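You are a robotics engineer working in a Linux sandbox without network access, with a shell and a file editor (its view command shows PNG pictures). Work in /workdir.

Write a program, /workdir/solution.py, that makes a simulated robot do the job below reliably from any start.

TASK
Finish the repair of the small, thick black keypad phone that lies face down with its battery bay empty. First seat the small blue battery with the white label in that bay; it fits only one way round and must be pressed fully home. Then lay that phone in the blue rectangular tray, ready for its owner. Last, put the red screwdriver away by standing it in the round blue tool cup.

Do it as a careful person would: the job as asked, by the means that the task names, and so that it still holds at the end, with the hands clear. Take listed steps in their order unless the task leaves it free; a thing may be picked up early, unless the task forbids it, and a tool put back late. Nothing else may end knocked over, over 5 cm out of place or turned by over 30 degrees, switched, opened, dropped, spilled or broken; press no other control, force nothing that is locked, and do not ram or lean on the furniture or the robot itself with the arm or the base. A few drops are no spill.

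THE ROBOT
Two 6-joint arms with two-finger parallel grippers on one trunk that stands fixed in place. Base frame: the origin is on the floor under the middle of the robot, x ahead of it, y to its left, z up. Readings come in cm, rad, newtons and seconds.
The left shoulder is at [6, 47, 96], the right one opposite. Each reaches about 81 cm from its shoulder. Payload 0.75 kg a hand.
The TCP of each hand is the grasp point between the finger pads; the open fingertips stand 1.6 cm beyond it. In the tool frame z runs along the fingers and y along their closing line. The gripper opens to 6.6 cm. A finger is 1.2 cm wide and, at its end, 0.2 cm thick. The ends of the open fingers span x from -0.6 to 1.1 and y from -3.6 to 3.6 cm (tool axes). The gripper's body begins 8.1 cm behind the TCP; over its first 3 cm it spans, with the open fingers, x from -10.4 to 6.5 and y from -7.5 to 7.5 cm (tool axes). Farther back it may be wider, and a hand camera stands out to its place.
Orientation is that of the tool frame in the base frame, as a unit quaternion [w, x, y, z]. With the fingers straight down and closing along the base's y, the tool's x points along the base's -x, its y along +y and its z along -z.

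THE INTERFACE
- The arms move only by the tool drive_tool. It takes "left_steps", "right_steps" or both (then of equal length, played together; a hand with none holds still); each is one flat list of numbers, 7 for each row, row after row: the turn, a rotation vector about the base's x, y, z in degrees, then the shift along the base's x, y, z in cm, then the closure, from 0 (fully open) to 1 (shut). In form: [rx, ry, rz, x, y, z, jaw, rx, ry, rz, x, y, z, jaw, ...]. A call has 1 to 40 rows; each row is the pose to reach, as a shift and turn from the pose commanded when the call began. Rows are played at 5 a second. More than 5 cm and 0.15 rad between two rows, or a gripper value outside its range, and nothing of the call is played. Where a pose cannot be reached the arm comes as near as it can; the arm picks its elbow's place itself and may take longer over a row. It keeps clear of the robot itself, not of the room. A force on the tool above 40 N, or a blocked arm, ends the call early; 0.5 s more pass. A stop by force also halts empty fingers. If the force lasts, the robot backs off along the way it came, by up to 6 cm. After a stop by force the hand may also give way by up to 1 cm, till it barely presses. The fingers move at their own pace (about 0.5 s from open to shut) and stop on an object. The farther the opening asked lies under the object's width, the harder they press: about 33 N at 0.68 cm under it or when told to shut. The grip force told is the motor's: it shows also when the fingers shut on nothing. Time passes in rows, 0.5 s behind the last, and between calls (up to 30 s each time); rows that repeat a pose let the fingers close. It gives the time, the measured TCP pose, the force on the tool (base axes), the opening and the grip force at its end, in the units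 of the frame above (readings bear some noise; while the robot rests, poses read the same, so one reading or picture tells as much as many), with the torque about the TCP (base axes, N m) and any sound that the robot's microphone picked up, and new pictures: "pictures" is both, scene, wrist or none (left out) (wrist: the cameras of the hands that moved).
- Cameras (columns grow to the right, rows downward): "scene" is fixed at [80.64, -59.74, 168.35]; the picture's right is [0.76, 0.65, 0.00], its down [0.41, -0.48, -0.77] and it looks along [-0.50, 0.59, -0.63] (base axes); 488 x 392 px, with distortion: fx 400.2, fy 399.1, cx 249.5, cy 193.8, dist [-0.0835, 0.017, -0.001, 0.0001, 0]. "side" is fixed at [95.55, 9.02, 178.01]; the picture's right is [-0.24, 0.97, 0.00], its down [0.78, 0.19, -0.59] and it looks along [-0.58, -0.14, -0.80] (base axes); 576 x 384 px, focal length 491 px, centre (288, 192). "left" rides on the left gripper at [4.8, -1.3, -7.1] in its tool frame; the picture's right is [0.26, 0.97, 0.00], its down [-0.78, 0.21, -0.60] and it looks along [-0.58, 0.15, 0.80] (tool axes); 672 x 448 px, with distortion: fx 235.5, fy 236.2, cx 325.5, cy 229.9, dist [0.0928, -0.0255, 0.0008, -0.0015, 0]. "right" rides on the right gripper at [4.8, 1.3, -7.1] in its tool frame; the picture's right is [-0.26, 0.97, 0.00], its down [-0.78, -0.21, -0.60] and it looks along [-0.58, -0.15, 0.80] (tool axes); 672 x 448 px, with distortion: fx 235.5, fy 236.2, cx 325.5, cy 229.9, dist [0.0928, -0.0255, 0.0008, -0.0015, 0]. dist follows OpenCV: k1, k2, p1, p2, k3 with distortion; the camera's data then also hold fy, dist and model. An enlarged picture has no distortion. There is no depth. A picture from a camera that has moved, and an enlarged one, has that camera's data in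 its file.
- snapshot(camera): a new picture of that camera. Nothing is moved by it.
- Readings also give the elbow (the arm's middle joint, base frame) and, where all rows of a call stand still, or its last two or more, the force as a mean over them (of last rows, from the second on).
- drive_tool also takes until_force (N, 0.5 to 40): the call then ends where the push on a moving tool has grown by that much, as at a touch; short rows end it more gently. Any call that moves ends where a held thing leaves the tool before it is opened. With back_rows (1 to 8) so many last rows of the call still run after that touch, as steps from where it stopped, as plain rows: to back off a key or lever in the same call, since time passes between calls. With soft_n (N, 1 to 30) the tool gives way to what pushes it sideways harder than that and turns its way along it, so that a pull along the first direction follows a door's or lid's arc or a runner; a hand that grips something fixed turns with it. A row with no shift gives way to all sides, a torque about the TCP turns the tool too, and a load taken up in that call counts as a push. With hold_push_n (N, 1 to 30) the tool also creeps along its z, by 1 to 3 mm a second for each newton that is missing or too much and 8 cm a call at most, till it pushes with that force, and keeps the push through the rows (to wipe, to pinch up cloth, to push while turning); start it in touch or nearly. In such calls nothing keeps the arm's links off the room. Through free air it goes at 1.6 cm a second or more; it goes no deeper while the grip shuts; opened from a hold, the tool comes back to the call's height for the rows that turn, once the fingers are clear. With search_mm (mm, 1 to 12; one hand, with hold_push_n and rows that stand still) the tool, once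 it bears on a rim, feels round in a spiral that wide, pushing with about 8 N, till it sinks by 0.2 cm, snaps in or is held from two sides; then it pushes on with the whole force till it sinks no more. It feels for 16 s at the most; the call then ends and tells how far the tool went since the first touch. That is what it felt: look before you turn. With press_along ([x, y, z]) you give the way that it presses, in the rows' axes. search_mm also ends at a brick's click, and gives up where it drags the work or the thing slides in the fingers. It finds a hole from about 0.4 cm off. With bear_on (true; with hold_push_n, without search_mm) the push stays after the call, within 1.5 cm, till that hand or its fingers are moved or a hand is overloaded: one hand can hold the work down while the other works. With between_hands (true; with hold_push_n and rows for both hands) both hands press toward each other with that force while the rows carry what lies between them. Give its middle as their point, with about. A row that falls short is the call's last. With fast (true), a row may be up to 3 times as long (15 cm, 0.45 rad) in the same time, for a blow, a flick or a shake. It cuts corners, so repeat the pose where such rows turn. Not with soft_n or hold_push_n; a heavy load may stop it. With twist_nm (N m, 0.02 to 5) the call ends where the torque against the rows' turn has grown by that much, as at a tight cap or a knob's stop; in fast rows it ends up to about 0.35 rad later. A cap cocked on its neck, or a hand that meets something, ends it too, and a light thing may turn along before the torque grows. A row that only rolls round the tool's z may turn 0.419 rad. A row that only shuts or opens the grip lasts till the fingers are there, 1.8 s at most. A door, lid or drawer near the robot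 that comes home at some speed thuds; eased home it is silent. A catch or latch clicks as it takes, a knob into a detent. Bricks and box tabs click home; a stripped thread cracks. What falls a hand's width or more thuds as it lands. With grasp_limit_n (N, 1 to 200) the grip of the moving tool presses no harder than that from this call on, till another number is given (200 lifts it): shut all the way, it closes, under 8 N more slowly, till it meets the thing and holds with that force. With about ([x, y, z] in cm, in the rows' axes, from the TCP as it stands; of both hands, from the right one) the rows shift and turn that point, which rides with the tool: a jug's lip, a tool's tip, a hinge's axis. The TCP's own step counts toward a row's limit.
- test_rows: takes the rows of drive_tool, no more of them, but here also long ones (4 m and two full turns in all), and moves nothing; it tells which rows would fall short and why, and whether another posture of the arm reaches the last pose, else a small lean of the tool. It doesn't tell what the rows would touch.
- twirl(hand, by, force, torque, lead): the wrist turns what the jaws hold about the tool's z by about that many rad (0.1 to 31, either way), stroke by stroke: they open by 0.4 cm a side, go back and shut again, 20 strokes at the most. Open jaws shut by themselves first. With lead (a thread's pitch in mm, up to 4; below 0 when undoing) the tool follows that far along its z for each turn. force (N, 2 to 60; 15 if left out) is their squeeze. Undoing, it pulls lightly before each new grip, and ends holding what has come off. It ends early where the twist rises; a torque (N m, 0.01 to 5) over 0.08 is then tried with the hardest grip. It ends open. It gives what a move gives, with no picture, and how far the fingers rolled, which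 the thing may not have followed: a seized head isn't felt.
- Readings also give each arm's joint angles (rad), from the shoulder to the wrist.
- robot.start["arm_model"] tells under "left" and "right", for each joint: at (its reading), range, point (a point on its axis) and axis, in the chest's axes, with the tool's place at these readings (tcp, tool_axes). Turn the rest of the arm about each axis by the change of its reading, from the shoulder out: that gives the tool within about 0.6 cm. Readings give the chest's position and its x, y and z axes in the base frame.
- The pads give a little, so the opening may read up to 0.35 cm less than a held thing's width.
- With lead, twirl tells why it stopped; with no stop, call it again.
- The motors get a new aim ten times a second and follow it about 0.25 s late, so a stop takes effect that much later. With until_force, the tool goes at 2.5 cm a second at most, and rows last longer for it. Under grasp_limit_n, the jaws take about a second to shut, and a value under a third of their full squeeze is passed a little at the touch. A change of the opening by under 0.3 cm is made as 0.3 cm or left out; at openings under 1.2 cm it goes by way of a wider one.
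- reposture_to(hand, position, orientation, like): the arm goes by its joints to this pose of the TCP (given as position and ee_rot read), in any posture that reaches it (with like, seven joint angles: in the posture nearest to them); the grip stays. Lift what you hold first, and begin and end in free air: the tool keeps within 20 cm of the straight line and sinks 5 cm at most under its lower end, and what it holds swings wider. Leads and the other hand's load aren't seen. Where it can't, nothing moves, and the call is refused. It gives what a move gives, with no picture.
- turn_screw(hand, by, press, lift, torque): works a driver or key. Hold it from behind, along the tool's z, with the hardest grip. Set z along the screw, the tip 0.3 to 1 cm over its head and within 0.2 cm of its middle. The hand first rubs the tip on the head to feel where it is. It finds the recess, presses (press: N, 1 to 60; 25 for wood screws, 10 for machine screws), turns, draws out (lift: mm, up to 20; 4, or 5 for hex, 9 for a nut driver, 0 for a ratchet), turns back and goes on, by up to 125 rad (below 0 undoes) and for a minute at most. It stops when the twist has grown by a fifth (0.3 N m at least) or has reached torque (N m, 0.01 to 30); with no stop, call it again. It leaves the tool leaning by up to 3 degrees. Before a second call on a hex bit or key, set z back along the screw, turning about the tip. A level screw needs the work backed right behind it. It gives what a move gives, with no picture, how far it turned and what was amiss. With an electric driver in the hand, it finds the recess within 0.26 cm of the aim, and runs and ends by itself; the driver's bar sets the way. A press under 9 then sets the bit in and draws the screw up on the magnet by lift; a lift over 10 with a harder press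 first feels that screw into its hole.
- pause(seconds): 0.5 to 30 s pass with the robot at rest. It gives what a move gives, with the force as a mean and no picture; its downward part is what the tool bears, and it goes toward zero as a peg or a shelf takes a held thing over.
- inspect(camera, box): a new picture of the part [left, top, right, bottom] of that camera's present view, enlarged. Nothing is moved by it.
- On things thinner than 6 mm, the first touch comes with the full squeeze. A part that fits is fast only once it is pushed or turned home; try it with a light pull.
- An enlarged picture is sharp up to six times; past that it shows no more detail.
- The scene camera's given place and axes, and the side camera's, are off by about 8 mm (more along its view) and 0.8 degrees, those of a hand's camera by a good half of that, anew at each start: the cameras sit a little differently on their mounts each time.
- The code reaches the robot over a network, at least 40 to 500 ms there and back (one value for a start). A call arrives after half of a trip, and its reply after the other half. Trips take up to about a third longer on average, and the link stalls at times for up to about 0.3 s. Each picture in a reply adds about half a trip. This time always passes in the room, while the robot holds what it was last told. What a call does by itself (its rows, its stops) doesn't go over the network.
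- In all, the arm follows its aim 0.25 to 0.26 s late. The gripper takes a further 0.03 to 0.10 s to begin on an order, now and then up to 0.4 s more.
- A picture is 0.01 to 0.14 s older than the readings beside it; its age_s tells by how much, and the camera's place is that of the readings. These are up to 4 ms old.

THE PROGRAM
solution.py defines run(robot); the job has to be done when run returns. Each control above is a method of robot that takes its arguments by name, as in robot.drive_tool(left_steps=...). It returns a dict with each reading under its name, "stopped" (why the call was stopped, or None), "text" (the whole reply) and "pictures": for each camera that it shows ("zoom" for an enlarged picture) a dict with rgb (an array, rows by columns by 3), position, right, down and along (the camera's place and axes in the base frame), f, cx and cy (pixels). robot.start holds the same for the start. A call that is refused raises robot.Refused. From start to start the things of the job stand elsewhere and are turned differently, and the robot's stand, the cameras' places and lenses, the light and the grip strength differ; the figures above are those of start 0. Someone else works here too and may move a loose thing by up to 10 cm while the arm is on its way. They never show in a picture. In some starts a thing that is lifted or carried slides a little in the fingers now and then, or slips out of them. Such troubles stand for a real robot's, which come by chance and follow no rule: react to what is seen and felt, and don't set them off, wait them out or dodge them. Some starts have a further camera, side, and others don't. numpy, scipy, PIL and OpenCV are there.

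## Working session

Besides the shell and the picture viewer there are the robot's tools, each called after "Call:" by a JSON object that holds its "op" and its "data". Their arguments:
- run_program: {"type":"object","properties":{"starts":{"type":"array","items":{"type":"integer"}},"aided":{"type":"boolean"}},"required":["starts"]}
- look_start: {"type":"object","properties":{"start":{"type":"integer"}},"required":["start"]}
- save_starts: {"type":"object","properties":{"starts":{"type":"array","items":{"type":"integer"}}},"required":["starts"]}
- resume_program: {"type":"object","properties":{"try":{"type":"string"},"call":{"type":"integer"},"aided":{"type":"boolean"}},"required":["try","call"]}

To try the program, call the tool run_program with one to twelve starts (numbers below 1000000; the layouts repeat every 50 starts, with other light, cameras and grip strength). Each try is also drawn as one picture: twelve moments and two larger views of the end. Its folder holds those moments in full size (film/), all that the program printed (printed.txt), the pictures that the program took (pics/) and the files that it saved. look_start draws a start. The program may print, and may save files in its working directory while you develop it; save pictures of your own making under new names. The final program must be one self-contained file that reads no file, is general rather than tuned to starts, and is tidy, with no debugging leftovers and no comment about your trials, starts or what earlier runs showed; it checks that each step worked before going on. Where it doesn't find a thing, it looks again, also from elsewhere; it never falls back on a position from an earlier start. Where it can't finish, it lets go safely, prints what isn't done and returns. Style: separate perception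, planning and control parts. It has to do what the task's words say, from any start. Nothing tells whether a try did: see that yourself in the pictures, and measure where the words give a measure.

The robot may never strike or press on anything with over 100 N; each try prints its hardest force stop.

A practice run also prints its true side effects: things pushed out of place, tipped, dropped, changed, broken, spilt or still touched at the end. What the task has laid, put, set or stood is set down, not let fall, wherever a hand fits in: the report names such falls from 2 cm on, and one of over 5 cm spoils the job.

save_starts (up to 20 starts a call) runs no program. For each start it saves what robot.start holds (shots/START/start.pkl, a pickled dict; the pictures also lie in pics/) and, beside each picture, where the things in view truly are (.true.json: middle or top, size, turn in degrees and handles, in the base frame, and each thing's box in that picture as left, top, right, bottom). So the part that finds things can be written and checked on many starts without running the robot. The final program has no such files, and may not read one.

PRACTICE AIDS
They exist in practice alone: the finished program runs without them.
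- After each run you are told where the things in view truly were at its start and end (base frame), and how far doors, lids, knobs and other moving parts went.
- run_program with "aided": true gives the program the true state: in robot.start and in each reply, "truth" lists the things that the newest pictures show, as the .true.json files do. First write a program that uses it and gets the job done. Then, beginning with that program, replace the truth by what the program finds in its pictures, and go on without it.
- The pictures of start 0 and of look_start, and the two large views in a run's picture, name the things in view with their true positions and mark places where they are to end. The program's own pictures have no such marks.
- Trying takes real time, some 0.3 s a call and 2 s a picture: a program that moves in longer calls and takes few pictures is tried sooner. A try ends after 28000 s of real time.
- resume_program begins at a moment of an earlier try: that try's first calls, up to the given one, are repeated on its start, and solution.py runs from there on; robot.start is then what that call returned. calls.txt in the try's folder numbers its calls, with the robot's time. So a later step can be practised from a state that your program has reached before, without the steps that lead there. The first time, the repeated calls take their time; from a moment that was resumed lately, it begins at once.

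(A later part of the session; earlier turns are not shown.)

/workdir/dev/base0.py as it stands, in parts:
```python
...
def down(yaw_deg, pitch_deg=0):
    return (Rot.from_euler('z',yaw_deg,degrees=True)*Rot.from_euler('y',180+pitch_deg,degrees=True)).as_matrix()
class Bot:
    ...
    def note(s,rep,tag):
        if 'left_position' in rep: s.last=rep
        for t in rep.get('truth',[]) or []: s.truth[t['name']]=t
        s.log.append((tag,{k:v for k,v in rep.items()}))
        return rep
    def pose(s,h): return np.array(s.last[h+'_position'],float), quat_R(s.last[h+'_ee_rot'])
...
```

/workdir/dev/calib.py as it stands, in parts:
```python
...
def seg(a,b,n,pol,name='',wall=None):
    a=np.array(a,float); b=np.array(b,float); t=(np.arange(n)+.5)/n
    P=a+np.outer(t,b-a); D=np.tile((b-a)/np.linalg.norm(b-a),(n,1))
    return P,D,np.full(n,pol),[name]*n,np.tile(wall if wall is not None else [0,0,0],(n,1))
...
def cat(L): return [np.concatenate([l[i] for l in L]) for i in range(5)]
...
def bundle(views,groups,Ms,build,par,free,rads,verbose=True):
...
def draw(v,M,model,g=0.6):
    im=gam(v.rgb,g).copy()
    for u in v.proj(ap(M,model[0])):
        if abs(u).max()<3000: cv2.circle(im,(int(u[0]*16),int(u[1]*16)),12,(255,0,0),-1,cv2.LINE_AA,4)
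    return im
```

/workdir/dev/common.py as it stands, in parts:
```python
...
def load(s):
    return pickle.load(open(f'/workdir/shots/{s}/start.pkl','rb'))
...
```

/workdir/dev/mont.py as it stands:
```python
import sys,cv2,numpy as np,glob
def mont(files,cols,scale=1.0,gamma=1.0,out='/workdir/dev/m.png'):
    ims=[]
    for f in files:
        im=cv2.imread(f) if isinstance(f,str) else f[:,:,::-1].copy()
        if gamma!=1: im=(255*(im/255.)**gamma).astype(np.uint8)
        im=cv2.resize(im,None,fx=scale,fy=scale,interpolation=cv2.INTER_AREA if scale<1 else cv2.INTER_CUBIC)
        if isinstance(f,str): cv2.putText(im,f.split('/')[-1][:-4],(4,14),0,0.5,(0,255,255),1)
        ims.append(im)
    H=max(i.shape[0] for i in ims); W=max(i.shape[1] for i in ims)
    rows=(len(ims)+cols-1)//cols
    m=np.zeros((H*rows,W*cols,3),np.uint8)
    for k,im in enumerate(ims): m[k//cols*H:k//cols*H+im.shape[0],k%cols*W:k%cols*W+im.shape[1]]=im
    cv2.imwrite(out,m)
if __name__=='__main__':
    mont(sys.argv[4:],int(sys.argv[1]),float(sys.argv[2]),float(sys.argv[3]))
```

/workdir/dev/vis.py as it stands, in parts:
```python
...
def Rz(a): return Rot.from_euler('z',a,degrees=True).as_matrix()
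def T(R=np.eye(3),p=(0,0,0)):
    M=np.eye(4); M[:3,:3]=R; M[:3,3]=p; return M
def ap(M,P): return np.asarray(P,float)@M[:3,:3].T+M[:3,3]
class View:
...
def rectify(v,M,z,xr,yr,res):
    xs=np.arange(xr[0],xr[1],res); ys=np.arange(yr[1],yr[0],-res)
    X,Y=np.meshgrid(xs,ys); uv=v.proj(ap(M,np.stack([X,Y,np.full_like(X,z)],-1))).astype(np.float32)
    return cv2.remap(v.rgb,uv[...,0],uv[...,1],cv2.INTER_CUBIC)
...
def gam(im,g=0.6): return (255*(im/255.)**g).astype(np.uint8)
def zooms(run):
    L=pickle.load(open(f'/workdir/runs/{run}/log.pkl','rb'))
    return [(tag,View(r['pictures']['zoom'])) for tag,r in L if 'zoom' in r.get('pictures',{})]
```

Call:
{"op": "run_program", "data": {"starts": [8], "aided": true}}

```text
start 8: the program ran to its end; ended at 63 s after 109 calls; force stops 0; side effects: none; picture: runs/006_start8/film.png
truly, at the start (base frame, cm): keypad phone middle [34.3, -3.2, 90.7], turned -123.0 degrees; blue parts tray middle [36.2, 23.6, 91.7], turned -30.0 degrees; red screwdriver middle [50.3, 7.6, 90.5], turned -101.0 degrees; blue tool cup middle [61.1, 7.5, 94.3], turned -90.0 degrees; swivel cap middle [44.7, 8.7, 90.6], turned to -0.0 degrees (shut 0.0, open 360.0); blue battery middle [44.0, -18.0, 90.3], turned -90.0 degrees; phone battery middle [59.2, -7.1, 90.7], turned -36.0 degrees; opened phone middle [59.9, -6.1, 90.8], turned -36.0 degrees; red work mat top [61.3, -17.3, 90.3], turned -90.0 degrees; silver middle frame middle [54.6, 31.2, 90.3], turned -2.0 degrees; plum 6.5 inch screen guard middle [60.0, -26.4, 90.0], turned -77.0 degrees
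truly, at the end (base frame, cm): keypad phone middle [34.3, -3.2, 90.7], turned -123.0 degrees; blue parts tray middle [36.2, 23.6, 91.7], turned -30.0 degrees; red screwdriver middle [50.3, 7.6, 90.5], turned -101.0 degrees; blue tool cup middle [61.1, 7.5, 94.3], turned -90.0 degrees; blue battery middle [44.0, -18.0, 90.3], turned -90.0 degrees; plum 6.5 inch screen guard middle [60.0, -26.4, 90.0], turned -77.0 degrees; red work mat top [61.3, -17.3, 90.3], turned -90.0 degrees; phone battery middle [59.2, -7.1, 90.7], turned -36.0 degrees; opened phone middle [59.9, -6.1, 90.8], turned -36.0 degrees; white foam sheet middle [58.5, -9.5, 76.6], turned -90.0 degrees; old screen middle [61.1, -36.5, 90.1], turned -91.0 degrees; white glue tube middle [62.0, -36.2, 91.4], turned -78.0 degrees; yellow pry pick middle [72.1, -15.1, 90.1], turned -93.0 degrees; swivel cap middle [44.7, 8.7, 90.6], turned to -0.0 degrees (shut 0.0, open 360.0); white glue cap middle [72.8, -11.8, 90.4], turned 155.0 degrees; teal 6.5 inch screen guard middle [69.0, -37.2, 90.7], turned -94.0 degrees
truly, parts that move: swivel cap turns from 0 (shut) to 360 (open) degrees: -0 at the start, -0 to -0 on the way, -0 at the end; left board screw turns from 0 (shut) to 1080 (open) degrees: 0 at the start, 0 to 0 on the way, 0 at the end; power button slides from 0 (shut) to 1 (open) mm: -0 at the start, -0 to -0 on the way, -0 at the end
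.8 [-0.  -0.3 -0. ] -> [44.65, -19.36, 93.34] F [17.8, 13.9, 0.4] open 6.6 0.0 None
step1 0.3 right t 33.8 [0.  0.3 0. ] -> [44.68, -19.42, 93.34] F [0.5, -0.3, -6.5] open 6.6 0.1 None
step1 0.3 right t 34.9 [0.  0.3 0. ] -> [44.66, -19.21, 93.53] F [-3.6, -3.1, -7.0] open 6.6 0.0 None
step1 0.3 right t 35.9 [0.  0.3 0. ] -> [44.76, -18.94, 93.89] F [-5.4, -5.7, -5.6] open 6.6 0.1 None
step1 0.3 right t 36.9 [0.  0.3 0. ] -> [44.68, -18.6, 94.09] F [-9.1, -6.3, -4.6] open 6.6 0.1 None
step2 0.3 right t 38.0 [0.  0.  0.3] -> [44.7, -18.53, 94.41] F [-8.1, -7.8, -5.6] open 6.6 0.0 None
step2 0.3 right t 39.0 [0.  0.  0.3] -> [44.68, -18.52, 94.68] F [-8.9, -5.8, -6.0] open 6.6 0.1 None
step2 0.3 right t 40.1 [0.  0.  0.3] -> [44.69, -18.52, 94.82] F [-8.1, -5.8, -6.8] open 6.6 0.1 None
step2 0.3 right t 41.1 [0.  0.  0.3] -> [44.72, -18.48, 95.18] F [-7.1, -6.5, -7.1] open 6.6 0.0 None
step2 -0.3 right t 42.2 [-0.  -0.  -0.3] -> [44.76, -18.45, 95.21] F [2.2, 1.1, 0.0] open 6.6 0.1 None
step2 -0.3 right t 43.2 [-0.  -0.  -0.3] -> [44.87, -18.37, 95.13] F [10.3, 6.7, 4.1] open 6.6 0.0 None
step2 -0.3 right t 44.2 [-0.  -0.  -0.3] -> [44.88, -18.37, 94.96] F [9.9, 6.2, 4.6] open 6.6 0.0 None
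step2 -0.3 right t 45.3 [-0.  -0.  -0.3] -> [44.87, -18.35, 94.71] F [7.1, 5.9, 3.9] open 6.6 0.0 None
step2 -0.3 right t 46.3 [-0.  -0.  -0.3] -> [44.9, -18.35, 94.52] F [7.2, 5.2, 5.1] open 6.6 0.1 None
step2 -0.3 right t 47.3 [-0.  -0.  -0.3] -> [44.9, -18.32, 94.34] F [5.6, 4.5, 5.2] open 6.6 0.1 None
step2 -0.3 right t 48.4 [-0.  -0.  -0.3] -> [44.83, -18.4, 94.01] F [6.0, 5.5, 6.3] open 6.6 0.0 None
step2 -0.3 right t 49.4 [-0.  -0.  -0.3] -> [44.83, -18.41, 93.76] F [6.1, 3.9, 4.3] open 6.6 0.1 None
step2 0.3 right t 50.6 [0.  0.  0.3] -> [44.78, -18.44, 93.74] F [-4.8, -5.3, -1.3] open 6.6 0.1 None
step2 0.3 right t 51.7 [0.  0.  0.3] -> [44.69, -18.49, 93.8] F [-11.3, -8.2, -5.3] open 6.6 0.2 None
step2 0.3 right t 52.7 [0.  0.  0.3] -> [44.65, -18.48, 93.97] F [-9.9, -8.9, -5.3] open 6.6 0.1 None
step2 0.3 right t 53.8 [0.  0.  0.3] -> [44.64, -18.48, 94.18] F [-8.8, -7.5, -5.8] open 6.6 0.0 None
hold right t 56.8 [0. 0. 0.] -> [44.7, -18.44, 94.24] F [-6.3, -5.3, -3.5] open 6.6 0.1 None
jaw right t 58.4 [0. 0. 0.] -> [44.68, -18.44, 94.31] F [-9.8, -6.6, -4.1] open 3.3 0.0 None
jaw right t 60.5 [0. 0. 0.] -> [44.65, -18.43, 94.38] F [-8.9, -7.0, -4.1] open 0.0 23.8 None
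jaw right t 62.7 [0. 0. 0.] -> [44.76, -18.37, 94.4] F [-1.0, -0.5, -2.0] open 6.57 0.1 None
```

```bash
cd /workdir/dev; cat > cal_bat.py <<'E'
from calib import *
from mont import mont
par=dict(lw=1.78,l0=-2.93,l1=0.46,sy=2.75,ow=1.93,top=3.19,foot=-3.19,px=0.98,pd=0.4,pw=0.14,py=2.9,zo=0.5,bx=1.41,b0=-2.6,b1=-1.8)
def build(p):
    g=type('g',(),p); z=0.5; L=[]
    L+=[seg([-1.6,g.l0,z],[1.6,g.l0,z],12,1),seg([g.lw,-2.7,z],[g.lw,0.25,z],12,1),seg([1.6,g.l1,z],[-1.6,g.l1,z],12,1),seg([-g.lw,.25,z],[-g.lw,-2.7,z],12,1),
        seg([-1.8,g.sy,z],[1.8,g.sy,z],14,1),
        seg([g.ow,-2.9,g.zo],[g.ow,2.6,g.zo],16,0,'',[-1,0,0]),seg([-g.ow,-2.9,g.zo],[-g.ow,2.6,g.zo],16,0,'',[1,0,0]),
        seg([-1.7,g.foot,g.zo],[1.7,g.foot,g.zo],12,0,'',[0,1,0]),seg([-1.7,g.top,g.zo],[.3,g.top,g.zo],8,-1,'',[0,-1,0])]
    for k in (-1,0,1):
        x=g.px+k*g.pd
        L+=[seg([x-g.pw,2.97,z],[x-g.pw,3.1,z],2,1),seg([x+g.pw,2.97,z],[x+g.pw,3.1,z],2,-1),seg([x-.07,g.py,z],[x+.07,g.py,z],2,-1)]
    return cat(L)
def init(v,W):
    M=np.linalg.inv(v.pose)@W
    im=rectify(v,M,0.5,(-5,5),(-6,6),0.04).astype(np.float32)[...,0]
    t=np.zeros((160,98),np.float32); t[:11]=1; t[68:153,4:94]=1
    s=cv2.matchTemplate(im,t,cv2.TM_CCOEFF_NORMED); _,m,_,l=cv2.minMaxLoc(s)
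    return M@T(p=[l[0]*.04-5+1.95,6-l[1]*.04-3.2,0])
if __name__=='__main__':
    Z=zooms('005_start4')[13:]+zooms('006_start8')[:1]+zooms('004_start0')[:1]
    views=[v for t,v in Z]; W=[T(Rz(-90),[44,-18,90])]*3+[T(Rz(-90),[44,-13,90])]
    Ms=[init(v,w) for v,w in zip(views,W)]
    bundle(views,list(range(4)),Ms,build,par,[n for n in par if n not in('lw','zo','l0')],[(12,0),(8,0),(5,0),(5,1),(4,1),(3,1),(3,1)])
    print({k:round(float(v),3) for k,v in par.items()})
    for v,M,w in zip(views,Ms,W):
        C=w@np.linalg.inv(M); print(Rot.from_matrix(C[:3,:3]@v.pose[:3,:3].T).as_rotvec(degrees=True).round(2),(C[:3,3]-v.pose[:3,3]).round(2))
    pickle.dump(par,open('bat_cal.pkl','wb'))
    L=pickle.load(open('/workdir/runs/006_start8/log.pkl','rb'))
    E=None; last=None
    for tag,r in L:
        if 'right_position' in r: last=(tag,r)
        if 'zoom' in r.get('pictures',{}) and tag in('a','s'):
            v=View(r['pictures']['zoom']); w=W[0]
            M=[init(v,w) if E is None else np.linalg.inv(v.pose@E)@w]
            bundle([v],[0],M,build,par,[],[(12,0),(8,0),(5,0),(3,0),(3,0)],False)
            C=w@np.linalg.inv(M[0]); E=np.linalg.inv(v.pose)@C
            tcp=np.array(last[1]['right_position']); tip=tcp+[0,0,-1.6]
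            d=ap(C@np.linalg.inv(v.pose),tip)-tip
            print('%-10s'%last[0],tcp,np.round(last[1]['right_joint angles'],3)[[0,1,3,4,5,6]],'rot',Rot.from_matrix(C[:3,:3]@v.pose[:3,:3].T).as_rotvec(degrees=True).round(1),'tip err',d.round(2))
    m=build(par)
    J=[r['pictures'] for t,r in L if t=='jaw' and r.get('pictures')]
    mont([draw(views[2],Ms[2],m,1)]+[gam(p['right']['rgb']) for p in J if 'right' in p][:2]+[gam(p['zoom']['rgb']) for p in J if 'zoom' in p],3,0.9)
E
python3 cal_bat.py
```

```text
12 0.355; 8 0.32; 5 0.284; 5 0.028; 4 0.025; 3 0.025; 3 0.025; {'lw': 1.78, 'l0': -2.93, 'l1': 0.505, 'sy': 2.757, 'ow': 1.947, 'top': 3.162, 'foot': -3.205, 'px': 1.004, 'pd': 0.404, 'pw': 0.138, 'py': 2.922, 'zo': 0.5, 'bx': 1.41, 'b0': -2.6, 'b1': -1.8}
[-2.18  1.7  -0.22] [0.06 0.23 0.39]
[-1.73  1.64 -0.19] [-0.09 -0.46  0.17]
[-0.91  1.8  -1.01] [0.06 0.09 0.87]
[ 0.33 -0.9   0.41] [ 0.12  0.3  -0.18]
           [ 44.82 -18.35  95.4 ] [0.634 0.452 1.286 0.003 1.393 0.639] rot [-0.9  1.8 -1. ] tip err [-0.23 -0.13  0.74]
step0 0.3  [ 44.83 -18.39  94.9 ] [0.634 0.461 1.29  0.003 1.389 0.637] rot [-0.9  1.9 -1. ] tip err [-0.23 -0.12  0.73]
step0 0.3  [ 45.18 -18.4   94.94] [0.63  0.469 1.274 0.003 1.395 0.632] rot [-0.9  1.9 -1. ] tip err [-0.21 -0.14  0.71]
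step0 0.3  [ 45.42 -18.35  94.93] [0.627 0.478 1.26  0.003 1.401 0.63 ] rot [-0.9  1.9 -1. ] tip err [-0.22 -0.14  0.74]
step0 0.3  [ 45.72 -18.34  94.93] [0.623 0.487 1.244 0.003 1.407 0.627] rot [-0.9  1.9 -1. ] tip err [-0.21 -0.12  0.73]
step0 -0.3 [ 45.74 -18.33  94.94] [0.623 0.487 1.243 0.003 1.407 0.627] rot [-0.9  1.9 -1. ] tip err [-0.22 -0.13  0.72]
step0 -0.3 [ 45.55 -18.45  94.58] [0.625 0.489 1.255 0.003 1.403 0.627] rot [-0.9  1.9 -1. ] tip err [-0.22 -0.12  0.73]
step0 -0.3 [ 45.26 -18.46  94.18] [0.627 0.489 1.269 0.003 1.4   0.628] rot [-0.9  1.9 -1. ] tip err [-0.22 -0.13  0.73]
step0 -0.3 [ 44.89 -18.45  93.75] [0.632 0.489 1.283 0.003 1.395 0.634] rot [-0.9  1.9 -1. ] tip err [-0.21 -0.12  0.74]
step0 -0.3 [ 44.56 -18.43  93.37] [0.637 0.487 1.299 0.003 1.388 0.637] rot [-1.1  1.9 -1.1] tip err [-0.21 -0.14  0.73]
step0 -0.3 [ 44.29 -18.42  93.35] [0.641 0.48  1.311 0.003 1.382 0.641] rot [-1.1  2.  -1.1] tip err [-0.17 -0.12  0.73]
step0 -0.3 [ 44.   -18.41  93.33] [0.644 0.471 1.325 0.003 1.377 0.644] rot [-1.2  2.  -1.1] tip err [-0.19 -0.12  0.73]
step0 -0.3 [ 43.75 -18.42  93.36] [0.646 0.464 1.337 0.003 1.372 0.648] rot [-1.2  1.9 -1.1] tip err [-0.2  -0.13  0.71]
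step0 0.3  [ 43.73 -18.42  93.37] [0.648 0.463 1.339 0.003 1.372 0.648] rot [-1.1  2.  -1.1] tip err [-0.2  -0.12  0.72]
step0 0.3  [ 43.94 -18.36  93.68] [0.646 0.463 1.328 0.003 1.374 0.648] rot [-1.1  1.9 -1.1] tip err [-0.18 -0.1   0.72]
step0 0.3  [ 44.23 -18.36  94.07] [0.641 0.463 1.316 0.003 1.379 0.644] rot [-1.   1.8 -1. ] tip err [-0.21 -0.11  0.73]
step0 0.3  [ 44.53 -18.39  94.4 ] [0.637 0.461 1.304 0.003 1.382 0.641] rot [-0.8  1.8 -1. ] tip err [-0.22 -0.12  0.7 ]
step1 0.3  [ 44.71 -18.24  94.76] [0.637 0.463 1.293 0.003 1.386 0.641] rot [-0.8  1.8 -1. ] tip err [-0.22 -0.15  0.72]
step1 0.3  [ 44.77 -18.02  94.9 ] [0.641 0.466 1.281 0.003 1.391 0.641] rot [-0.9  1.8 -1. ] tip err [-0.19 -0.16  0.75]
step1 0.3  [ 44.74 -17.67  94.92] [0.646 0.473 1.269 0.003 1.398 0.648] rot [-1.   1.8 -1. ] tip err [-0.21 -0.15  0.73]
step1 0.3  [ 44.73 -17.47  94.92] [0.651 0.478 1.26  0.003 1.401 0.651] rot [-0.9  1.9 -1. ] tip err [-0.22 -0.13  0.72]
step1 -0.3 [ 44.74 -17.45  94.93] [0.651 0.478 1.26  0.003 1.401 0.651] rot [-1.   1.9 -1. ] tip err [-0.23 -0.13  0.72]
step1 -0.3 [ 44.71 -17.66  94.65] [0.648 0.478 1.269 0.003 1.398 0.649] rot [-0.9  1.9 -1. ] tip err [-0.19 -0.12  0.73]
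step1 -0.3 [ 44.75 -17.91  94.45] [0.642 0.478 1.276 0.003 1.396 0.644] rot [-1.   1.9 -1. ] tip err [-0.22 -0.12  0.72]
step1 -0.3 [ 44.67 -18.23  94.08] [0.637 0.478 1.288 0.003 1.393 0.641] rot [-1.   1.8 -1.1] tip err [-0.19 -0.13  0.73]
step1 -0.3 [ 44.71 -18.49  93.87] [0.634 0.478 1.295 0.003 1.389 0.637] rot [-1.   1.8 -1.1] tip err [-0.21 -0.13  0.75]
step1 -0.3 [ 44.7  -18.74  93.66] [0.63  0.478 1.304 0.003 1.386 0.632] rot [-0.9  1.8 -1.1] tip err [-0.23 -0.09  0.71]
step1 -0.3 [ 44.7  -19.11  93.36] [0.623 0.478 1.314 0.003 1.381 0.627] rot [-0.9  1.8 -1. ] tip err [-0.21 -0.11  0.7 ]
step1 -0.3 [ 44.65 -19.36  93.34] [0.62  0.471 1.326 0.003 1.377 0.621] rot [-0.9  1.9 -1.1] tip err [-0.21 -0.11  0.71]
step1 0.3  [ 44.68 -19.42  93.34] [0.618 0.469 1.326 0.005 1.375 0.62 ] rot [-0.8  1.8 -1.1] tip err [-0.2  -0.12  0.72]
step1 0.3  [ 44.66 -19.21  93.53] [0.621 0.469 1.321 0.005 1.379 0.623] rot [-0.9  1.8 -1.1] tip err [-0.2  -0.11  0.72]
step1 0.3  [ 44.76 -18.94  93.89] [0.625 0.469 1.311 0.005 1.382 0.627] rot [-0.8  1.8 -1. ] tip err [-0.21 -0.12  0.73]
step1 0.3  [ 44.68 -18.6   94.09] [0.632 0.469 1.304 0.005 1.384 0.634] rot [-0.9  1.8 -1. ] tip err [-0.22 -0.13  0.74]
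step2 0.3  [ 44.7  -18.53  94.41] [0.632 0.469 1.293 0.005 1.395 0.634] rot [-0.8  1.9 -1. ] tip err [-0.22 -0.13  0.73]
step2 0.3  [ 44.68 -18.52  94.68] [0.632 0.469 1.285 0.005 1.405 0.634] rot [-0.7  1.9 -1. ] tip err [-0.22 -0.15  0.7 ]
step2 0.3  [ 44.69 -18.52  94.82] [0.634 0.468 1.279 0.005 1.412 0.634] rot [-0.9  1.9 -1. ] tip err [-0.22 -0.14  0.7 ]
step2 0.3  [ 44.72 -18.48  95.18] [0.634 0.468 1.267 0.005 1.424 0.634] rot [-0.9  1.8 -1. ] tip err [-0.22 -0.12  0.73]
step2 -0.3 [ 44.76 -18.45  95.21] [0.634 0.468 1.267 0.005 1.422 0.634] rot [-0.9  1.9 -1. ] tip err [-0.2  -0.12  0.74]
step2 -0.3 [ 44.87 -18.37  95.13] [0.634 0.468 1.269 0.005 1.412 0.634] rot [-0.9  1.9 -1. ] tip err [-0.22 -0.13  0.74]
step2 -0.3 [ 44.88 -18.37  94.96] [0.634 0.468 1.274 0.005 1.403 0.634] rot [-0.9  1.9 -1. ] tip err [-0.22 -0.13  0.71]
step2 -0.3 [ 44.87 -18.35  94.71] [0.634 0.468 1.283 0.005 1.393 0.634] rot [-0.9  1.9 -1. ] tip err [-0.22 -0.14  0.73]
step2 -0.3 [ 44.9  -18.35  94.52] [0.634 0.468 1.29  0.005 1.386 0.634] rot [-0.9  1.8 -1. ] tip err [-0.21 -0.13  0.71]
step2 -0.3 [ 44.9  -18.32  94.34] [0.634 0.469 1.295 0.005 1.377 0.634] rot [-0.8  1.9 -1. ] tip err [-0.23 -0.14  0.72]
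step2 -0.3 [ 44.83 -18.4   94.01] [0.634 0.469 1.307 0.005 1.367 0.634] rot [-0.9  1.9 -1. ] tip err [-0.2  -0.16  0.73]
step2 -0.3 [ 44.83 -18.41  93.76] [0.634 0.469 1.314 0.005 1.356 0.634] rot [-0.9  1.8 -1. ] tip err [-0.22 -0.15  0.72]
step2 0.3  [ 44.78 -18.44  93.74] [0.634 0.469 1.316 0.005 1.36  0.634] rot [-0.9  1.8 -1.1] tip err [-0.22 -0.15  0.72]
step2 0.3  [ 44.69 -18.49  93.8 ] [0.634 0.469 1.312 0.005 1.368 0.634] rot [-0.9  1.8 -1. ] tip err [-0.22 -0.14  0.71]
step2 0.3  [ 44.65 -18.48  93.97] [0.634 0.469 1.307 0.005 1.375 0.634] rot [-0.9  1.8 -1. ] tip err [-0.21 -0.13  0.74]
step2 0.3  [ 44.64 -18.48  94.18] [0.634 0.469 1.3   0.005 1.384 0.635] rot [-0.8  1.9 -1. ] tip err [-0.22 -0.12  0.74]
```

View /workdir/dev/m.png

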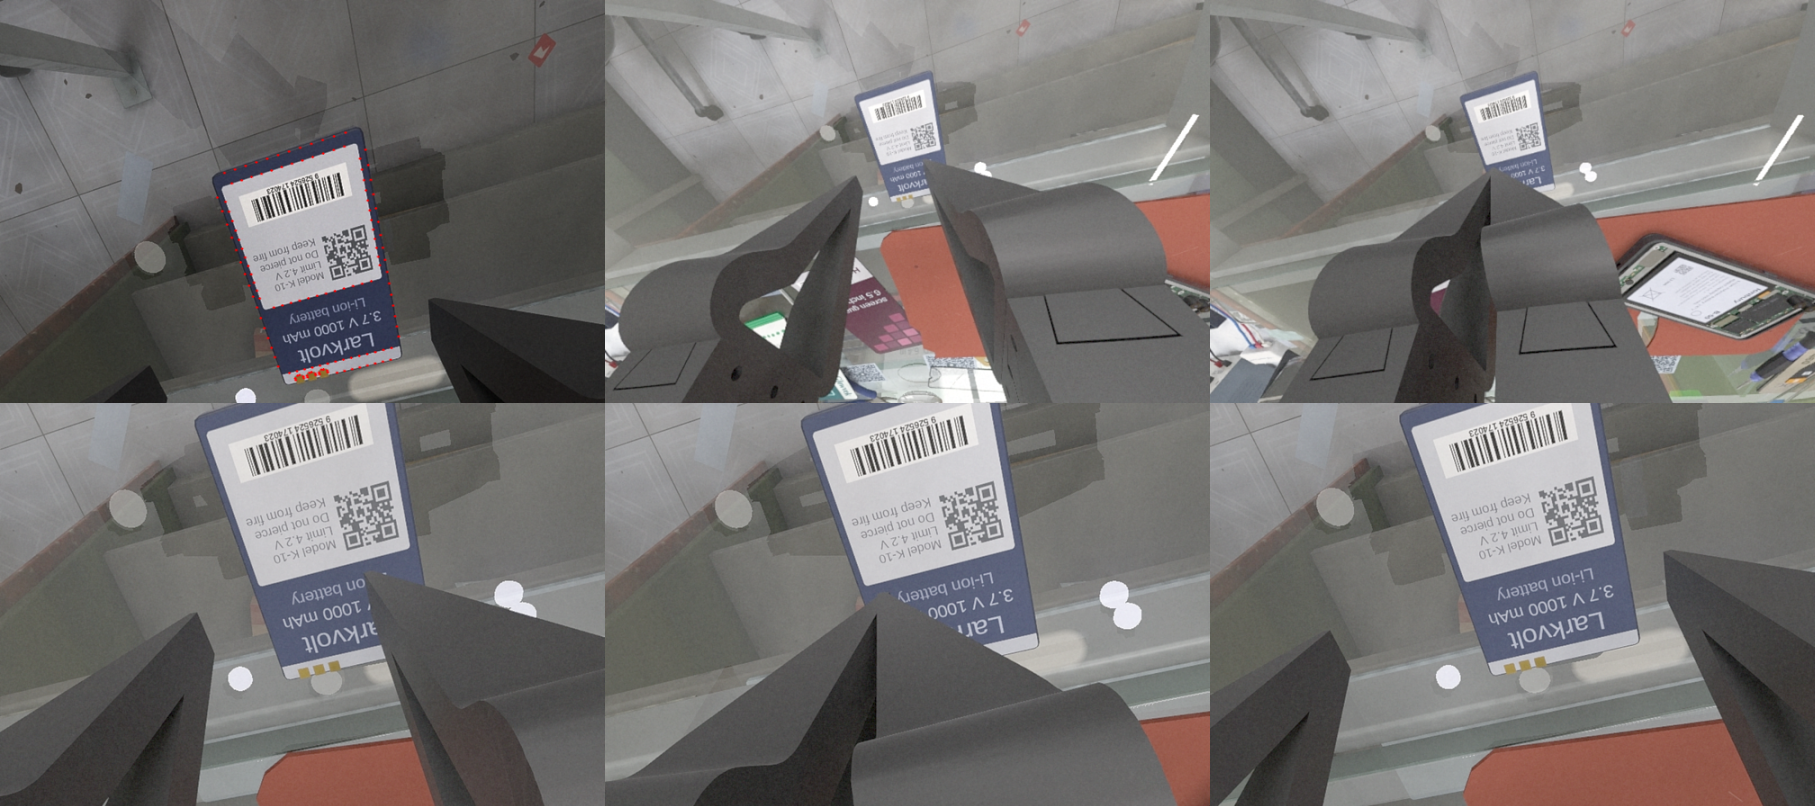

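```bash
cd /workdir/dev; cat > kin.py <<'E'
import numpy as np
from scipy.spatial.transform import Rotation as Rot
L1,L2,L3=30.59,30.0,19.97
def rz(a): c,s=np.cos(a),np.sin(a); return np.array([[c,-s,0],[s,c,0],[0,0,1]])
def ry(a): c,s=np.cos(a),np.sin(a); return np.array([[c,0,s],[0,1,0],[-s,0,c]])
def ik(S,p,R):
    w=p-L3*R[:,2]-S; q1=np.arctan2(w[1],w[0]); r=np.hypot(w[0],w[1]); d=np.linalg.norm(w)
    b=np.arccos(np.clip((d*d-L1*L1-L2*L2)/(2*L1*L2),-1,1))
    q2=np.arctan2(r,w[2])-np.arctan2(L2*np.sin(b),L1+L2*np.cos(b))
    W=(rz(q1)@ry(q2+b)).T@R
    return np.array([q1,q2,b,np.arctan2(W[1,2],W[0,2]),np.arccos(W[2,2]),np.arctan2(W[2,1],-W[2,0])])
def fk(S,q):
    A=rz(q[0]); B=A@ry(q[1]); C=B@ry(q[2]); D=C@rz(q[3]); E=D@ry(q[4]); R=E@rz(q[5])
    e=S+L1*B[:,2]; w=e+L2*C[:,2]; p=w+L3*R[:,2]
    ax=np.array([A[:,2],A[:,1],A[:,1],C[:,2],D[:,1],R[:,2]]); pt=np.array([S,S,e,w,w,w])
    return p,R,ax,pt
def tau(S,q,F,M):
    p,R,ax,pt=fk(S,q)
    return (ax*(np.cross((p-pt)/100,F)+M)).sum(1)
def qR(q): return Rot.from_quat([q[1],q[2],q[3],q[0]]).as_matrix()
E
python3 - <<'E'
from kin import *
import pickle
np.set_printoptions(suppress=True,linewidth=150)
L=pickle.load(open('/workdir/runs/006_start8/log.pkl','rb'))
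S=np.array([6,-47,96.]); pc=None; X=[];Y=[]
for tag,r in L:
    if 'right_position' not in r: continue
    p=np.array(r['right_position']); R=qR(r['right_ee_rot']); q=ik(S,p,R)
    if tag=='start': p0=p; R0=R; print(q,r['right_joint angles']); continue
    if pc is None: pc=np.array([45,-18,99.8]); Rc=ry(np.pi)
    elif tag=='': pc=pc+[0,0,-5]
    elif tag.startswith('step'): pc=pc+np.eye(3)[int(tag[4])]*float(tag[6:])
    lag=ik(S,pc,Rc)-q; t=tau(S,q,np.array(r['right_wrist_force']),np.array(r['right_torque']))
    X.append(lag);Y.append(t)
    if len(X)<20 or len(X)>50: print('%-10s'%tag,(lag*1000).round(1),t.round(2))
X=np.array(X);Y=np.array(Y)
for j in range(6):
    k=np.polyfit(Y[:,j],X[:,j],1); print(j,'compliance mrad/Nm',(k*1000).round(2),'res mrad',(1000*np.std(X[:,j]-np.polyval(k,Y[:,j]))).round(2),'range',(1000*X[:,j].min()).round(1),(1000*X[:,j].max()).round(1))
E
```

```text
[1.0446619  0.53621958 0.51549758 0.00134484 2.09980739 1.04333485] [1.045, 0.342, 0.0, 0.709, 0.0, 2.101, 1.044]
           [  2.8  27.  -21.4  -1.2   2.8  -1.2] [ 0.11 -2.33 -1.1  -0.05  0.51  0.02]
           [  4.8  23.6 -18.4  -2.9   4.3  -0.7] [ 0.35 -2.17 -1.97  0.03 -0.38 -0.  ]
step0 0.3  [  2.1  24.7 -37.2  -3.3  14.8  -1.4] [0.69 1.42 5.47 0.22 3.56 0.02]
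step0 0.3  [  2.4  25.1 -36.6  -2.1  15.5  -3.3] [0.29 1.4  5.52 0.03 3.59 0.07]
step0 0.3  [  1.3  24.7 -36.5  -3.3  14.1  -2.1] [0.43 1.72 5.98 0.08 3.81 0.02]
step0 0.3  [  1.4  26.8 -40.1  -3.7  18.5  -4. ] [0.49 1.7  5.96 0.09 3.85 0.03]
step0 -0.3 [  5.   16.8 -23.1  -3.7  11.5  -0.4] [-0.37 -1.3  -1.13 -0.27 -0.23 -0.  ]
step0 -0.3 [  8.3   6.3 -18.   -3.6   6.7   4.9] [-0.18 -1.59 -3.18 -0.2  -1.59 -0.06]
step0 -0.3 [  9.2  -2.9 -16.2  -5.1   5.5   6.1] [-0.12 -1.69 -4.48 -0.19 -2.6  -0.04]
step0 -0.3 [  8.2 -11.5 -16.8  -5.    4.7   5.1] [-0.48 -1.   -5.36 -0.25 -3.64 -0.02]
step0 -0.3 [  6.5 -18.9 -17.7  -2.7   6.2   3.1] [-0.54 -0.01 -5.58 -0.3  -4.29 -0.05]
step0 -0.3 [  6.8 -20.3 -16.4  -2.8   6.2   3.4] [-0.07 -0.99 -6.31 -0.1  -4.36 -0.05]
step0 -0.3 [  6.8 -21.  -16.   -2.9   6.6   5.4] [-0.11 -0.22 -5.9  -0.12 -4.38 -0.08]
step0 -0.3 [  7.6 -22.  -13.5  -3.    5.1   6.3] [-0.37 -0.33 -5.81 -0.23 -4.19 -0.03]
step0 0.3  [  3.6 -12.9 -28.   -3.   10.5   2.2] [-0.08  3.45  2.24 -0.15 -0.15 -0.06]
step0 0.3  [  1.9  -3.1 -33.3  -4.2  14.4  -1.2] [ 0.04  3.09  3.43 -0.02  1.    0.03]
step0 0.3  [  2.3   6.4 -35.3  -5.3  15.3  -0.6] [0.64 2.42 4.06 0.2  1.83 0.02]
step0 0.3  [  2.   13.9 -36.4  -3.2  14.9  -1.4] [0.49 2.41 4.86 0.11 2.51 0.01]
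step1 0.3  [  7.2  20.6 -35.2  -4.5  15.4   4. ] [ 0.03  1.85  5.65 -0.09  3.44 -0.02]
hold       [  5.4   7.7 -31.8  -4.4  14.8   4.3] [-0.25  1.56  2.87 -0.11  1.36 -0.  ]
jaw        [  5.7   7.7 -29.3  -5.6  10.7   4.7] [ 0.29  1.9   3.97  0.08  2.08 -0.04]
jaw        [  5.1   8.8 -28.8  -5.6   9.1   4.2] [-0.12  1.83  3.79 -0.1   1.93 -0.04]
jaw        [  5.2   7.7 -26.2  -4.8  12.1   4.1] [ 0.07  0.67  0.56  0.01 -0.09  0.02]
0 compliance mrad/Nm [-4.13  5.02] res mrad 2.06 range -0.2 9.5
1 compliance mrad/Nm [0.32 5.16] res mrad 13.82 range -22.0 27.0
2 compliance mrad/Nm [ -1.82 -25.08] res mrad 2.36 range -40.1 -13.5
3 compliance mrad/Nm [-0.7  -3.87] res mrad 0.95 range -5.7 -1.2
4 compliance mrad/Nm [1.39 9.48] res mrad 2.6 range 2.2 18.5
5 compliance mrad/Nm [-61.14   1.3 ] res mrad 2.15 range -5.3 7.3
```

```bash
cd /workdir/dev; python3 - <<'E'
from kin import *
import pickle
np.set_printoptions(suppress=True,linewidth=150,precision=2)
L=pickle.load(open('/workdir/runs/006_start8/log.pkl','rb'))
S=np.array([6,-47,96.]); pc=None; X=[];Y=[]
for tag,r in L:
    if 'right_position' not in r: continue
    p=np.array(r['right_position']); R=qR(r['right_ee_rot']); q=ik(S,p,R)
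    if tag=='start': continue
    if pc is None: pc=np.array([45,-18,99.8]); Rc=ry(np.pi); continue
    elif tag=='': pc=pc+[0,0,-5]
    elif tag.startswith('step'): pc=pc+np.eye(3)[int(tag[4])]*float(tag[6:])
    lag=ik(S,pc,Rc)-q
    F=rz(q[0]).T@np.array(r['right_wrist_force']); M=rz(q[0]).T@np.array(r['right_torque'])
    X.append(lag*1000);Y.append(np.r_[F,M])
    if len(X)<18: print('%-10s'%tag,X[-1],Y[-1])
X=np.array(X);Y=np.array(Y)
A=np.c_[X[:,[0,1,2,4,5]],np.ones(len(X))]
for j in range(6):
    k=np.linalg.lstsq(A,Y[:,j],rcond=None)[0]; print('FM',j,k.round(3),np.std(Y[:,j]-A@k).round(2),np.std(Y[:,j]).round(2))
A=np.c_[Y,np.ones(len(X))]
for j in range(6):
    k=np.linalg.lstsq(A,X[:,j],rcond=None)[0]; print('lag',j,k.round(3),np.std(X[:,j]-A@k).round(2),np.std(X[:,j]).round(2))
E
```

```text
           [  4.78  23.64 -18.38  -2.9    4.33  -0.72] [ 2.89  0.73  4.9  -0.12  0.21  0.  ]
step0 0.3  [  2.05  24.69 -37.16  -3.27  14.84  -1.36] [-19.04   1.45  -3.    -0.06  -0.24  -0.02]
step0 0.3  [  2.38  25.05 -36.57  -2.08  15.49  -3.26] [-19.51   0.73  -3.1   -0.12  -0.31  -0.07]
step0 0.3  [  1.34  24.7  -36.5   -3.28  14.15  -2.11] [-20.84   0.9   -3.8   -0.09  -0.35  -0.02]
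step0 0.3  [  1.4   26.77 -40.08  -3.74  18.46  -3.99] [-20.94   1.02  -3.7   -0.12  -0.33  -0.03]
step0 -0.3 [  5.03  16.79 -23.12  -3.74  11.47  -0.36] [ 1.56 -0.75  2.8  -0.12  0.09  0.  ]
step0 -0.3 [  8.28   6.34 -17.95  -3.56   6.75   4.88] [ 9.75 -0.49  3.7  -0.1   0.36  0.06]
step0 -0.3 [  9.19  -2.95 -16.19  -5.07   5.46   6.1 ] [14.73 -0.29  3.6  -0.13  0.33  0.04]
step0 -0.3 [  8.18 -11.52 -16.81  -5.04   4.67   5.12] [19.83 -1.    1.8  -0.06  0.31  0.02]
step0 -0.3 [  6.52 -18.94 -17.7   -2.7    6.24   3.06] [22.99 -1.2  -0.6  -0.06  0.31  0.05]
step0 -0.3 [  6.78 -20.27 -16.38  -2.81   6.24   3.35] [23.4  -0.22  1.4  -0.05  0.3   0.05]
step0 -0.3 [  6.78 -21.02 -16.01  -2.9    6.63   5.39] [23.48 -0.37 -0.2  -0.03  0.31  0.08]
step0 -0.3 [  7.63 -22.04 -13.49  -2.99   5.15   6.27] [22.82 -0.81  0.2  -0.06  0.36  0.03]
step0 0.3  [  3.57 -12.91 -27.98  -3.    10.5    2.21] [-1.1  -0.3  -7.9  -0.08 -0.32  0.06]
step0 0.3  [  1.92  -3.05 -33.29  -4.16  14.36  -1.21] [-6.66  0.13 -6.8  -0.05 -0.3  -0.03]
step0 0.3  [  2.3    6.37 -35.3   -5.29  15.32  -0.64] [-10.84   1.35  -5.3   -0.06  -0.32  -0.02]
step0 0.3  [  2.    13.89 -36.37  -3.23  14.87  -1.39] [-14.17   1.03  -5.2   -0.1   -0.31  -0.01]
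FM 0 [ 0.64 -0.37  1.63  0.7  -0.86 35.39] 2.83 14.34
FM 1 [-0.14  0.01 -0.04 -0.07 -0.04  0.47] 0.56 0.75
FM 2 [ 0.24  0.17  0.66  0.19 -0.3  12.49] 1.13 4.15
FM 3 [-0.02 -0.   -0.   -0.01  0.02  0.02] 0.03 0.04
FM 4 [ 0.03  0.    0.03 -0.01 -0.03  0.79] 0.1 0.31
FM 5 [ 0.   -0.   -0.   -0.    0.01 -0.04] 0.03 0.04
lag 0 [-0.02 -1.25  0.21 -8.06 -1.31 37.52  4.35] 1.51 2.5
lag 1 [ -1.27  -0.1    2.96 -11.25  -1.56  -7.5    7.98] 1.88 13.64
lag 2 [  0.38  -0.53   0.81   7.19  -0.74  15.81 -24.61] 2.0 8.22
lag 3 [-0.03 -0.13 -0.16 -6.87  3.08 -1.25 -4.36] 0.82 0.9
lag 4 [ -0.08   0.1   -0.19 -13.87  -7.03 -10.99   8.72] 1.68 4.36
lag 5 [ 0.   -1.34  0.24  6.88 -3.75 47.95  1.96] 1.92 3.16
```

```bash
cd /workdir; cat dev/base0.py dev/kin.py > solution.py; cat >> solution.py <<'E'
D=np.array([3.5,22,10.5,2,5.5,4.5])*1e-3*0.85
class Arm:
    def __init__(s,b,h):
        s.b=b; s.h=h; s.S=np.array([6,47 if h=='left' else -47,96.]); s.slack=np.zeros(6); s.data=[]
    def q(s): return ik(s.S,*s.b.pose(s.h))
    def move(s,p,R,hold=1):
        p0,R0=s.b.pose(s.h); q0=s.q()
        rv=Rot.from_matrix(R@R0.T).as_rotvec()
        n=int(max(1,np.ceil(np.linalg.norm(p-p0)/2.0),np.ceil(np.linalg.norm(rv)/0.08)))
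        c0,C0,_,_=fk(s.S,q0+s.slack); rows=[]; qp=q0; sl=s.slack.copy()
        for k in range(1,n+1):
            qk=ik(s.S,p0+(p-p0)*k/n,Rot.from_rotvec(rv*k/n).as_matrix()@R0)
            sl=np.where(np.abs(qk-qp)>0.0007,np.sign(qk-qp)*D,sl); qp=qk
            c,C,_,_=fk(s.S,qk+sl)
            rows+=list(Rot.from_matrix(C@C0.T).as_rotvec(degrees=True))+list(c-c0)+[0]
        rows+=rows[-7:]*hold
        rep=s.b.note(s.b.r.drive_tool(**{s.h+'_steps':[float(x) for x in rows]}),'m')
        q1=s.q(); dc=qk+sl-q0-s.slack
        s.data.append((q0,dc,q1-q0,s.slack.copy(),n))
        s.slack=np.where(np.abs(q1-q0)>0.003,sl,np.clip(s.slack+dc-(q1-q0),-D,D))
        return s.b.pose(s.h)[0]-p
def run(robot):
    b=Bot(robot); rng=np.random.default_rng(int(robot.start['pictures']['scene']['position'][0]*100)%1000)
    np.set_printoptions(suppress=True,precision=2,linewidth=160)
    out=[]
    for h,sg in (('left',1),('right',-1)):
        a=Arm(b,h)
        for c in ([30,sg*25,104],[40,sg*14,104],[40,sg*4,104]):
            c=np.array(c,float)
            for t in range(5):
                p=c+rng.normal(size=3)*(0.3 if t%2 else 1.0); R=down(-sg*40+rng.normal()*2,rng.normal())
                e=[a.move(p,R) for i in range(3)]
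                p1=b.pose(h)[0]; b.note(robot.pause(seconds=2),'p'); cr=b.pose(h)[0]-p1
                out.append((h,c,e,cr))
        a.move(np.array([30,sg*35,112.]),down(0))
        pickle.dump((a.data,out),open(h+'.pkl','wb'))
E
```

```text
(no output)
```

Call:
{"op": "run_program", "data": {"starts": [8,9,10]}}

```text
start 8: the program ran to its end; ended at 190 s after 122 calls; force stops 0; side effects: none; picture: runs/007_start8/film.png
truly, at the start (base frame, cm): keypad phone middle [34.3, -3.2, 90.7], turned -123.0 degrees; blue parts tray middle [36.2, 23.6, 91.7], turned -30.0 degrees; red screwdriver middle [50.3, 7.6, 90.5], turned -101.0 degrees; blue tool cup middle [61.1, 7.5, 94.3], turned -90.0 degrees; swivel cap middle [44.7, 8.7, 90.6], turned to -0.0 degrees (shut 0.0, open 360.0); blue battery middle [44.0, -18.0, 90.3], turned -90.0 degrees; phone battery middle [59.2, -7.1, 90.7], turned -36.0 degrees; opened phone middle [59.9, -6.1, 90.8], turned -36.0 degrees; red work mat top [61.3, -17.3, 90.3], turned -90.0 degrees; silver middle frame middle [54.6, 31.2, 90.3], turned -2.0 degrees; plum 6.5 inch screen guard middle [60.0, -26.4, 90.0], turned -77.0 degrees
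truly, at the end (base frame, cm): keypad phone middle [34.3, -3.2, 90.7], turned -123.0 degrees; blue parts tray middle [36.2, 23.6, 91.7], turned -30.0 degrees; red screwdriver middle [50.3, 7.6, 90.5], turned -101.0 degrees; blue tool cup middle [61.1, 7.5, 94.3], turned -90.0 degrees; blue battery middle [44.0, -18.0, 90.3], turned -90.0 degrees; silver middle frame middle [54.6, 31.2, 90.3], turned -2.0 degrees; power button middle [35.4, -7.0, 90.7], slid to -0.0 (shut 0.0, open 0.1); swivel cap middle [44.7, 8.7, 90.6], turned to -0.0 degrees (shut 0.0, open 360.0); old screen middle [61.1, -36.5, 90.1], turned -91.0 degrees; plum 6.5 inch screen guard middle [60.0, -26.4, 90.0], turned -77.0 degrees; white glue tube middle [62.0, -36.2, 91.4], turned -78.0 degrees; red peel tab middle [65.7, 27.2, 90.9], turned -161.0 degrees; torch box lid middle [67.5, -46.6, 95.3], turned to -0.0 degrees (shut 0.0, open 105.0); gold-edged phone case middle [66.5, 42.5, 90.5], turned -25.0 degrees; head torch middle [67.5, -46.8, 92.3], turned -84.0 degrees; black phone middle [68.0, 29.5, 90.4], turned -99.0 degrees
truly, parts that move: swivel cap turns from 0 (shut) to 360 (open) degrees: -0 at the start, -0 to -0 on the way, -0 at the end; tweezers leg turns from 0 (shut) to 3 (open) degrees: 3 at the start, 3 to 3 on the way, 3 at the end; swivel cap turns from 0 (shut) to 360 (open) degrees: -0 at the start, -0 to -0 on the way, -0 at the end; swivel cap turns from 0 (shut) to 360 (open) degrees: 0 at the start, 0 to 0 on the way, 0 at the end; torch box lid turns from 0 (shut) to 105 (open) degrees: -0 at the start, -0 to -0 on the way, -0 at the end; power button slides from 0 (shut) to 1 (open) mm: -0 at the start, -0 to -0 on the way, -0 at the end

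start 9: the program ran to its end; ended at 210 s after 122 calls; force stops 0; side effects: none; picture: runs/007_start9/film.png
truly, at the start (base frame, cm): keypad phone middle [41.2, -3.2, 90.7], turned -15.0 degrees; blue parts tray middle [39.4, 24.7, 91.7], turned -164.0 degrees; red screwdriver middle [49.3, 9.8, 90.5], turned 3.0 degrees; blue tool cup middle [58.0, 14.6, 94.3], turned 45.0 degrees; swivel cap middle [49.6, 4.0, 90.6], turned to -0.0 degrees (shut 0.0, open 360.0); silver middle frame middle [59.6, 31.2, 90.3], turned -2.0 degrees; blue battery middle [49.0, -18.0, 90.3], turned -90.0 degrees
truly, at the end (base frame, cm): keypad phone middle [41.2, -3.2, 90.7], turned -15.0 degrees; blue parts tray middle [39.4, 24.7, 91.7], turned -164.0 degrees; red screwdriver middle [49.3, 9.8, 90.5], turned 3.0 degrees; blue tool cup middle [58.0, 14.6, 94.3], turned 45.0 degrees; blue battery middle [49.0, -18.0, 90.3], turned -90.0 degrees; silver middle frame middle [59.6, 31.2, 90.3], turned -2.0 degrees; plum 6.5 inch screen guard middle [65.0, -26.4, 90.0], turned -77.0 degrees; old screen middle [66.1, -36.5, 90.1], turned -91.0 degrees; white glue tube middle [67.0, -36.1, 91.4], turned -78.0 degrees; swivel cap middle [49.6, 4.0, 90.6], turned to -0.0 degrees (shut 0.0, open 360.0)
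truly, parts that move: swivel cap turns from 0 (shut) to 360 (open) degrees: -0 at the start, -0 to -0 on the way, -0 at the end; tweezers leg turns from 0 (shut) to 3 (open) degrees: 3 at the start, 3 to 3 on the way, 3 at the end; swivel cap turns from 0 (shut) to 360 (open) degrees: -0 at the start, -0 to -0 on the way, -0 at the end; swivel cap turns from 0 (shut) to 360 (open) degrees: 0 at the start, 0 to 0 on the way, 0 at the end

start 10: the program ran to its end; ended at 197 s after 122 calls; force stops 0; side effects: none; picture: runs/007_start10/film.png
truly, at the start (base frame, cm): keypad phone middle [38.2, -12.7, 90.7], turned -131.0 degrees; blue parts tray middle [34.8, 22.5, 91.7], turned -30.0 degrees; red screwdriver middle [42.0, 0.3, 90.5], turned 164.0 degrees; blue tool cup middle [58.2, 8.5, 94.3], turned -96.0 degrees; swivel cap middle [43.6, 5.8, 90.6], turned to -0.0 degrees (shut 0.0, open 360.0); blue battery middle [49.0, -18.0, 90.3], turned -90.0 degrees
truly, at the end (base frame, cm): keypad phone middle [38.2, -12.7, 90.7], turned -131.0 degrees; blue parts tray middle [34.8, 22.5, 91.7], turned -30.0 degrees; red screwdriver middle [42.0, 0.3, 90.5], turned 164.0 degrees; blue tool cup middle [58.2, 8.5, 94.3], turned -96.0 degrees; blue battery middle [49.0, -18.0, 90.3], turned -90.0 degrees; silver middle frame middle [59.6, 31.2, 90.3], turned -2.0 degrees; swivel cap middle [43.6, 5.8, 90.6], turned to -0.0 degrees (shut 0.0, open 360.0); old screen middle [66.1, -36.5, 90.1], turned -91.0 degrees; plum 6.5 inch screen guard middle [65.0, -26.4, 90.0], turned -77.0 degrees; white glue tube middle [67.0, -36.1, 91.4], turned -78.0 degrees
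truly, parts that move: swivel cap turns from 0 (shut) to 360 (open) degrees: -0 at the start, -0 to -0 on the way, -0 at the end; tweezers leg turns from 0 (shut) to 3 (open) degrees: 3 at the start, 3 to 3 on the way, 3 at the end; swivel cap turns from 0 (shut) to 360 (open) degrees: -0 at the start, -0 to -0 on the way, -0 at the end; swivel cap turns from 0 (shut) to 360 (open) degrees: 0 at the start, 0 to 0 on the way, 0 at the end
```

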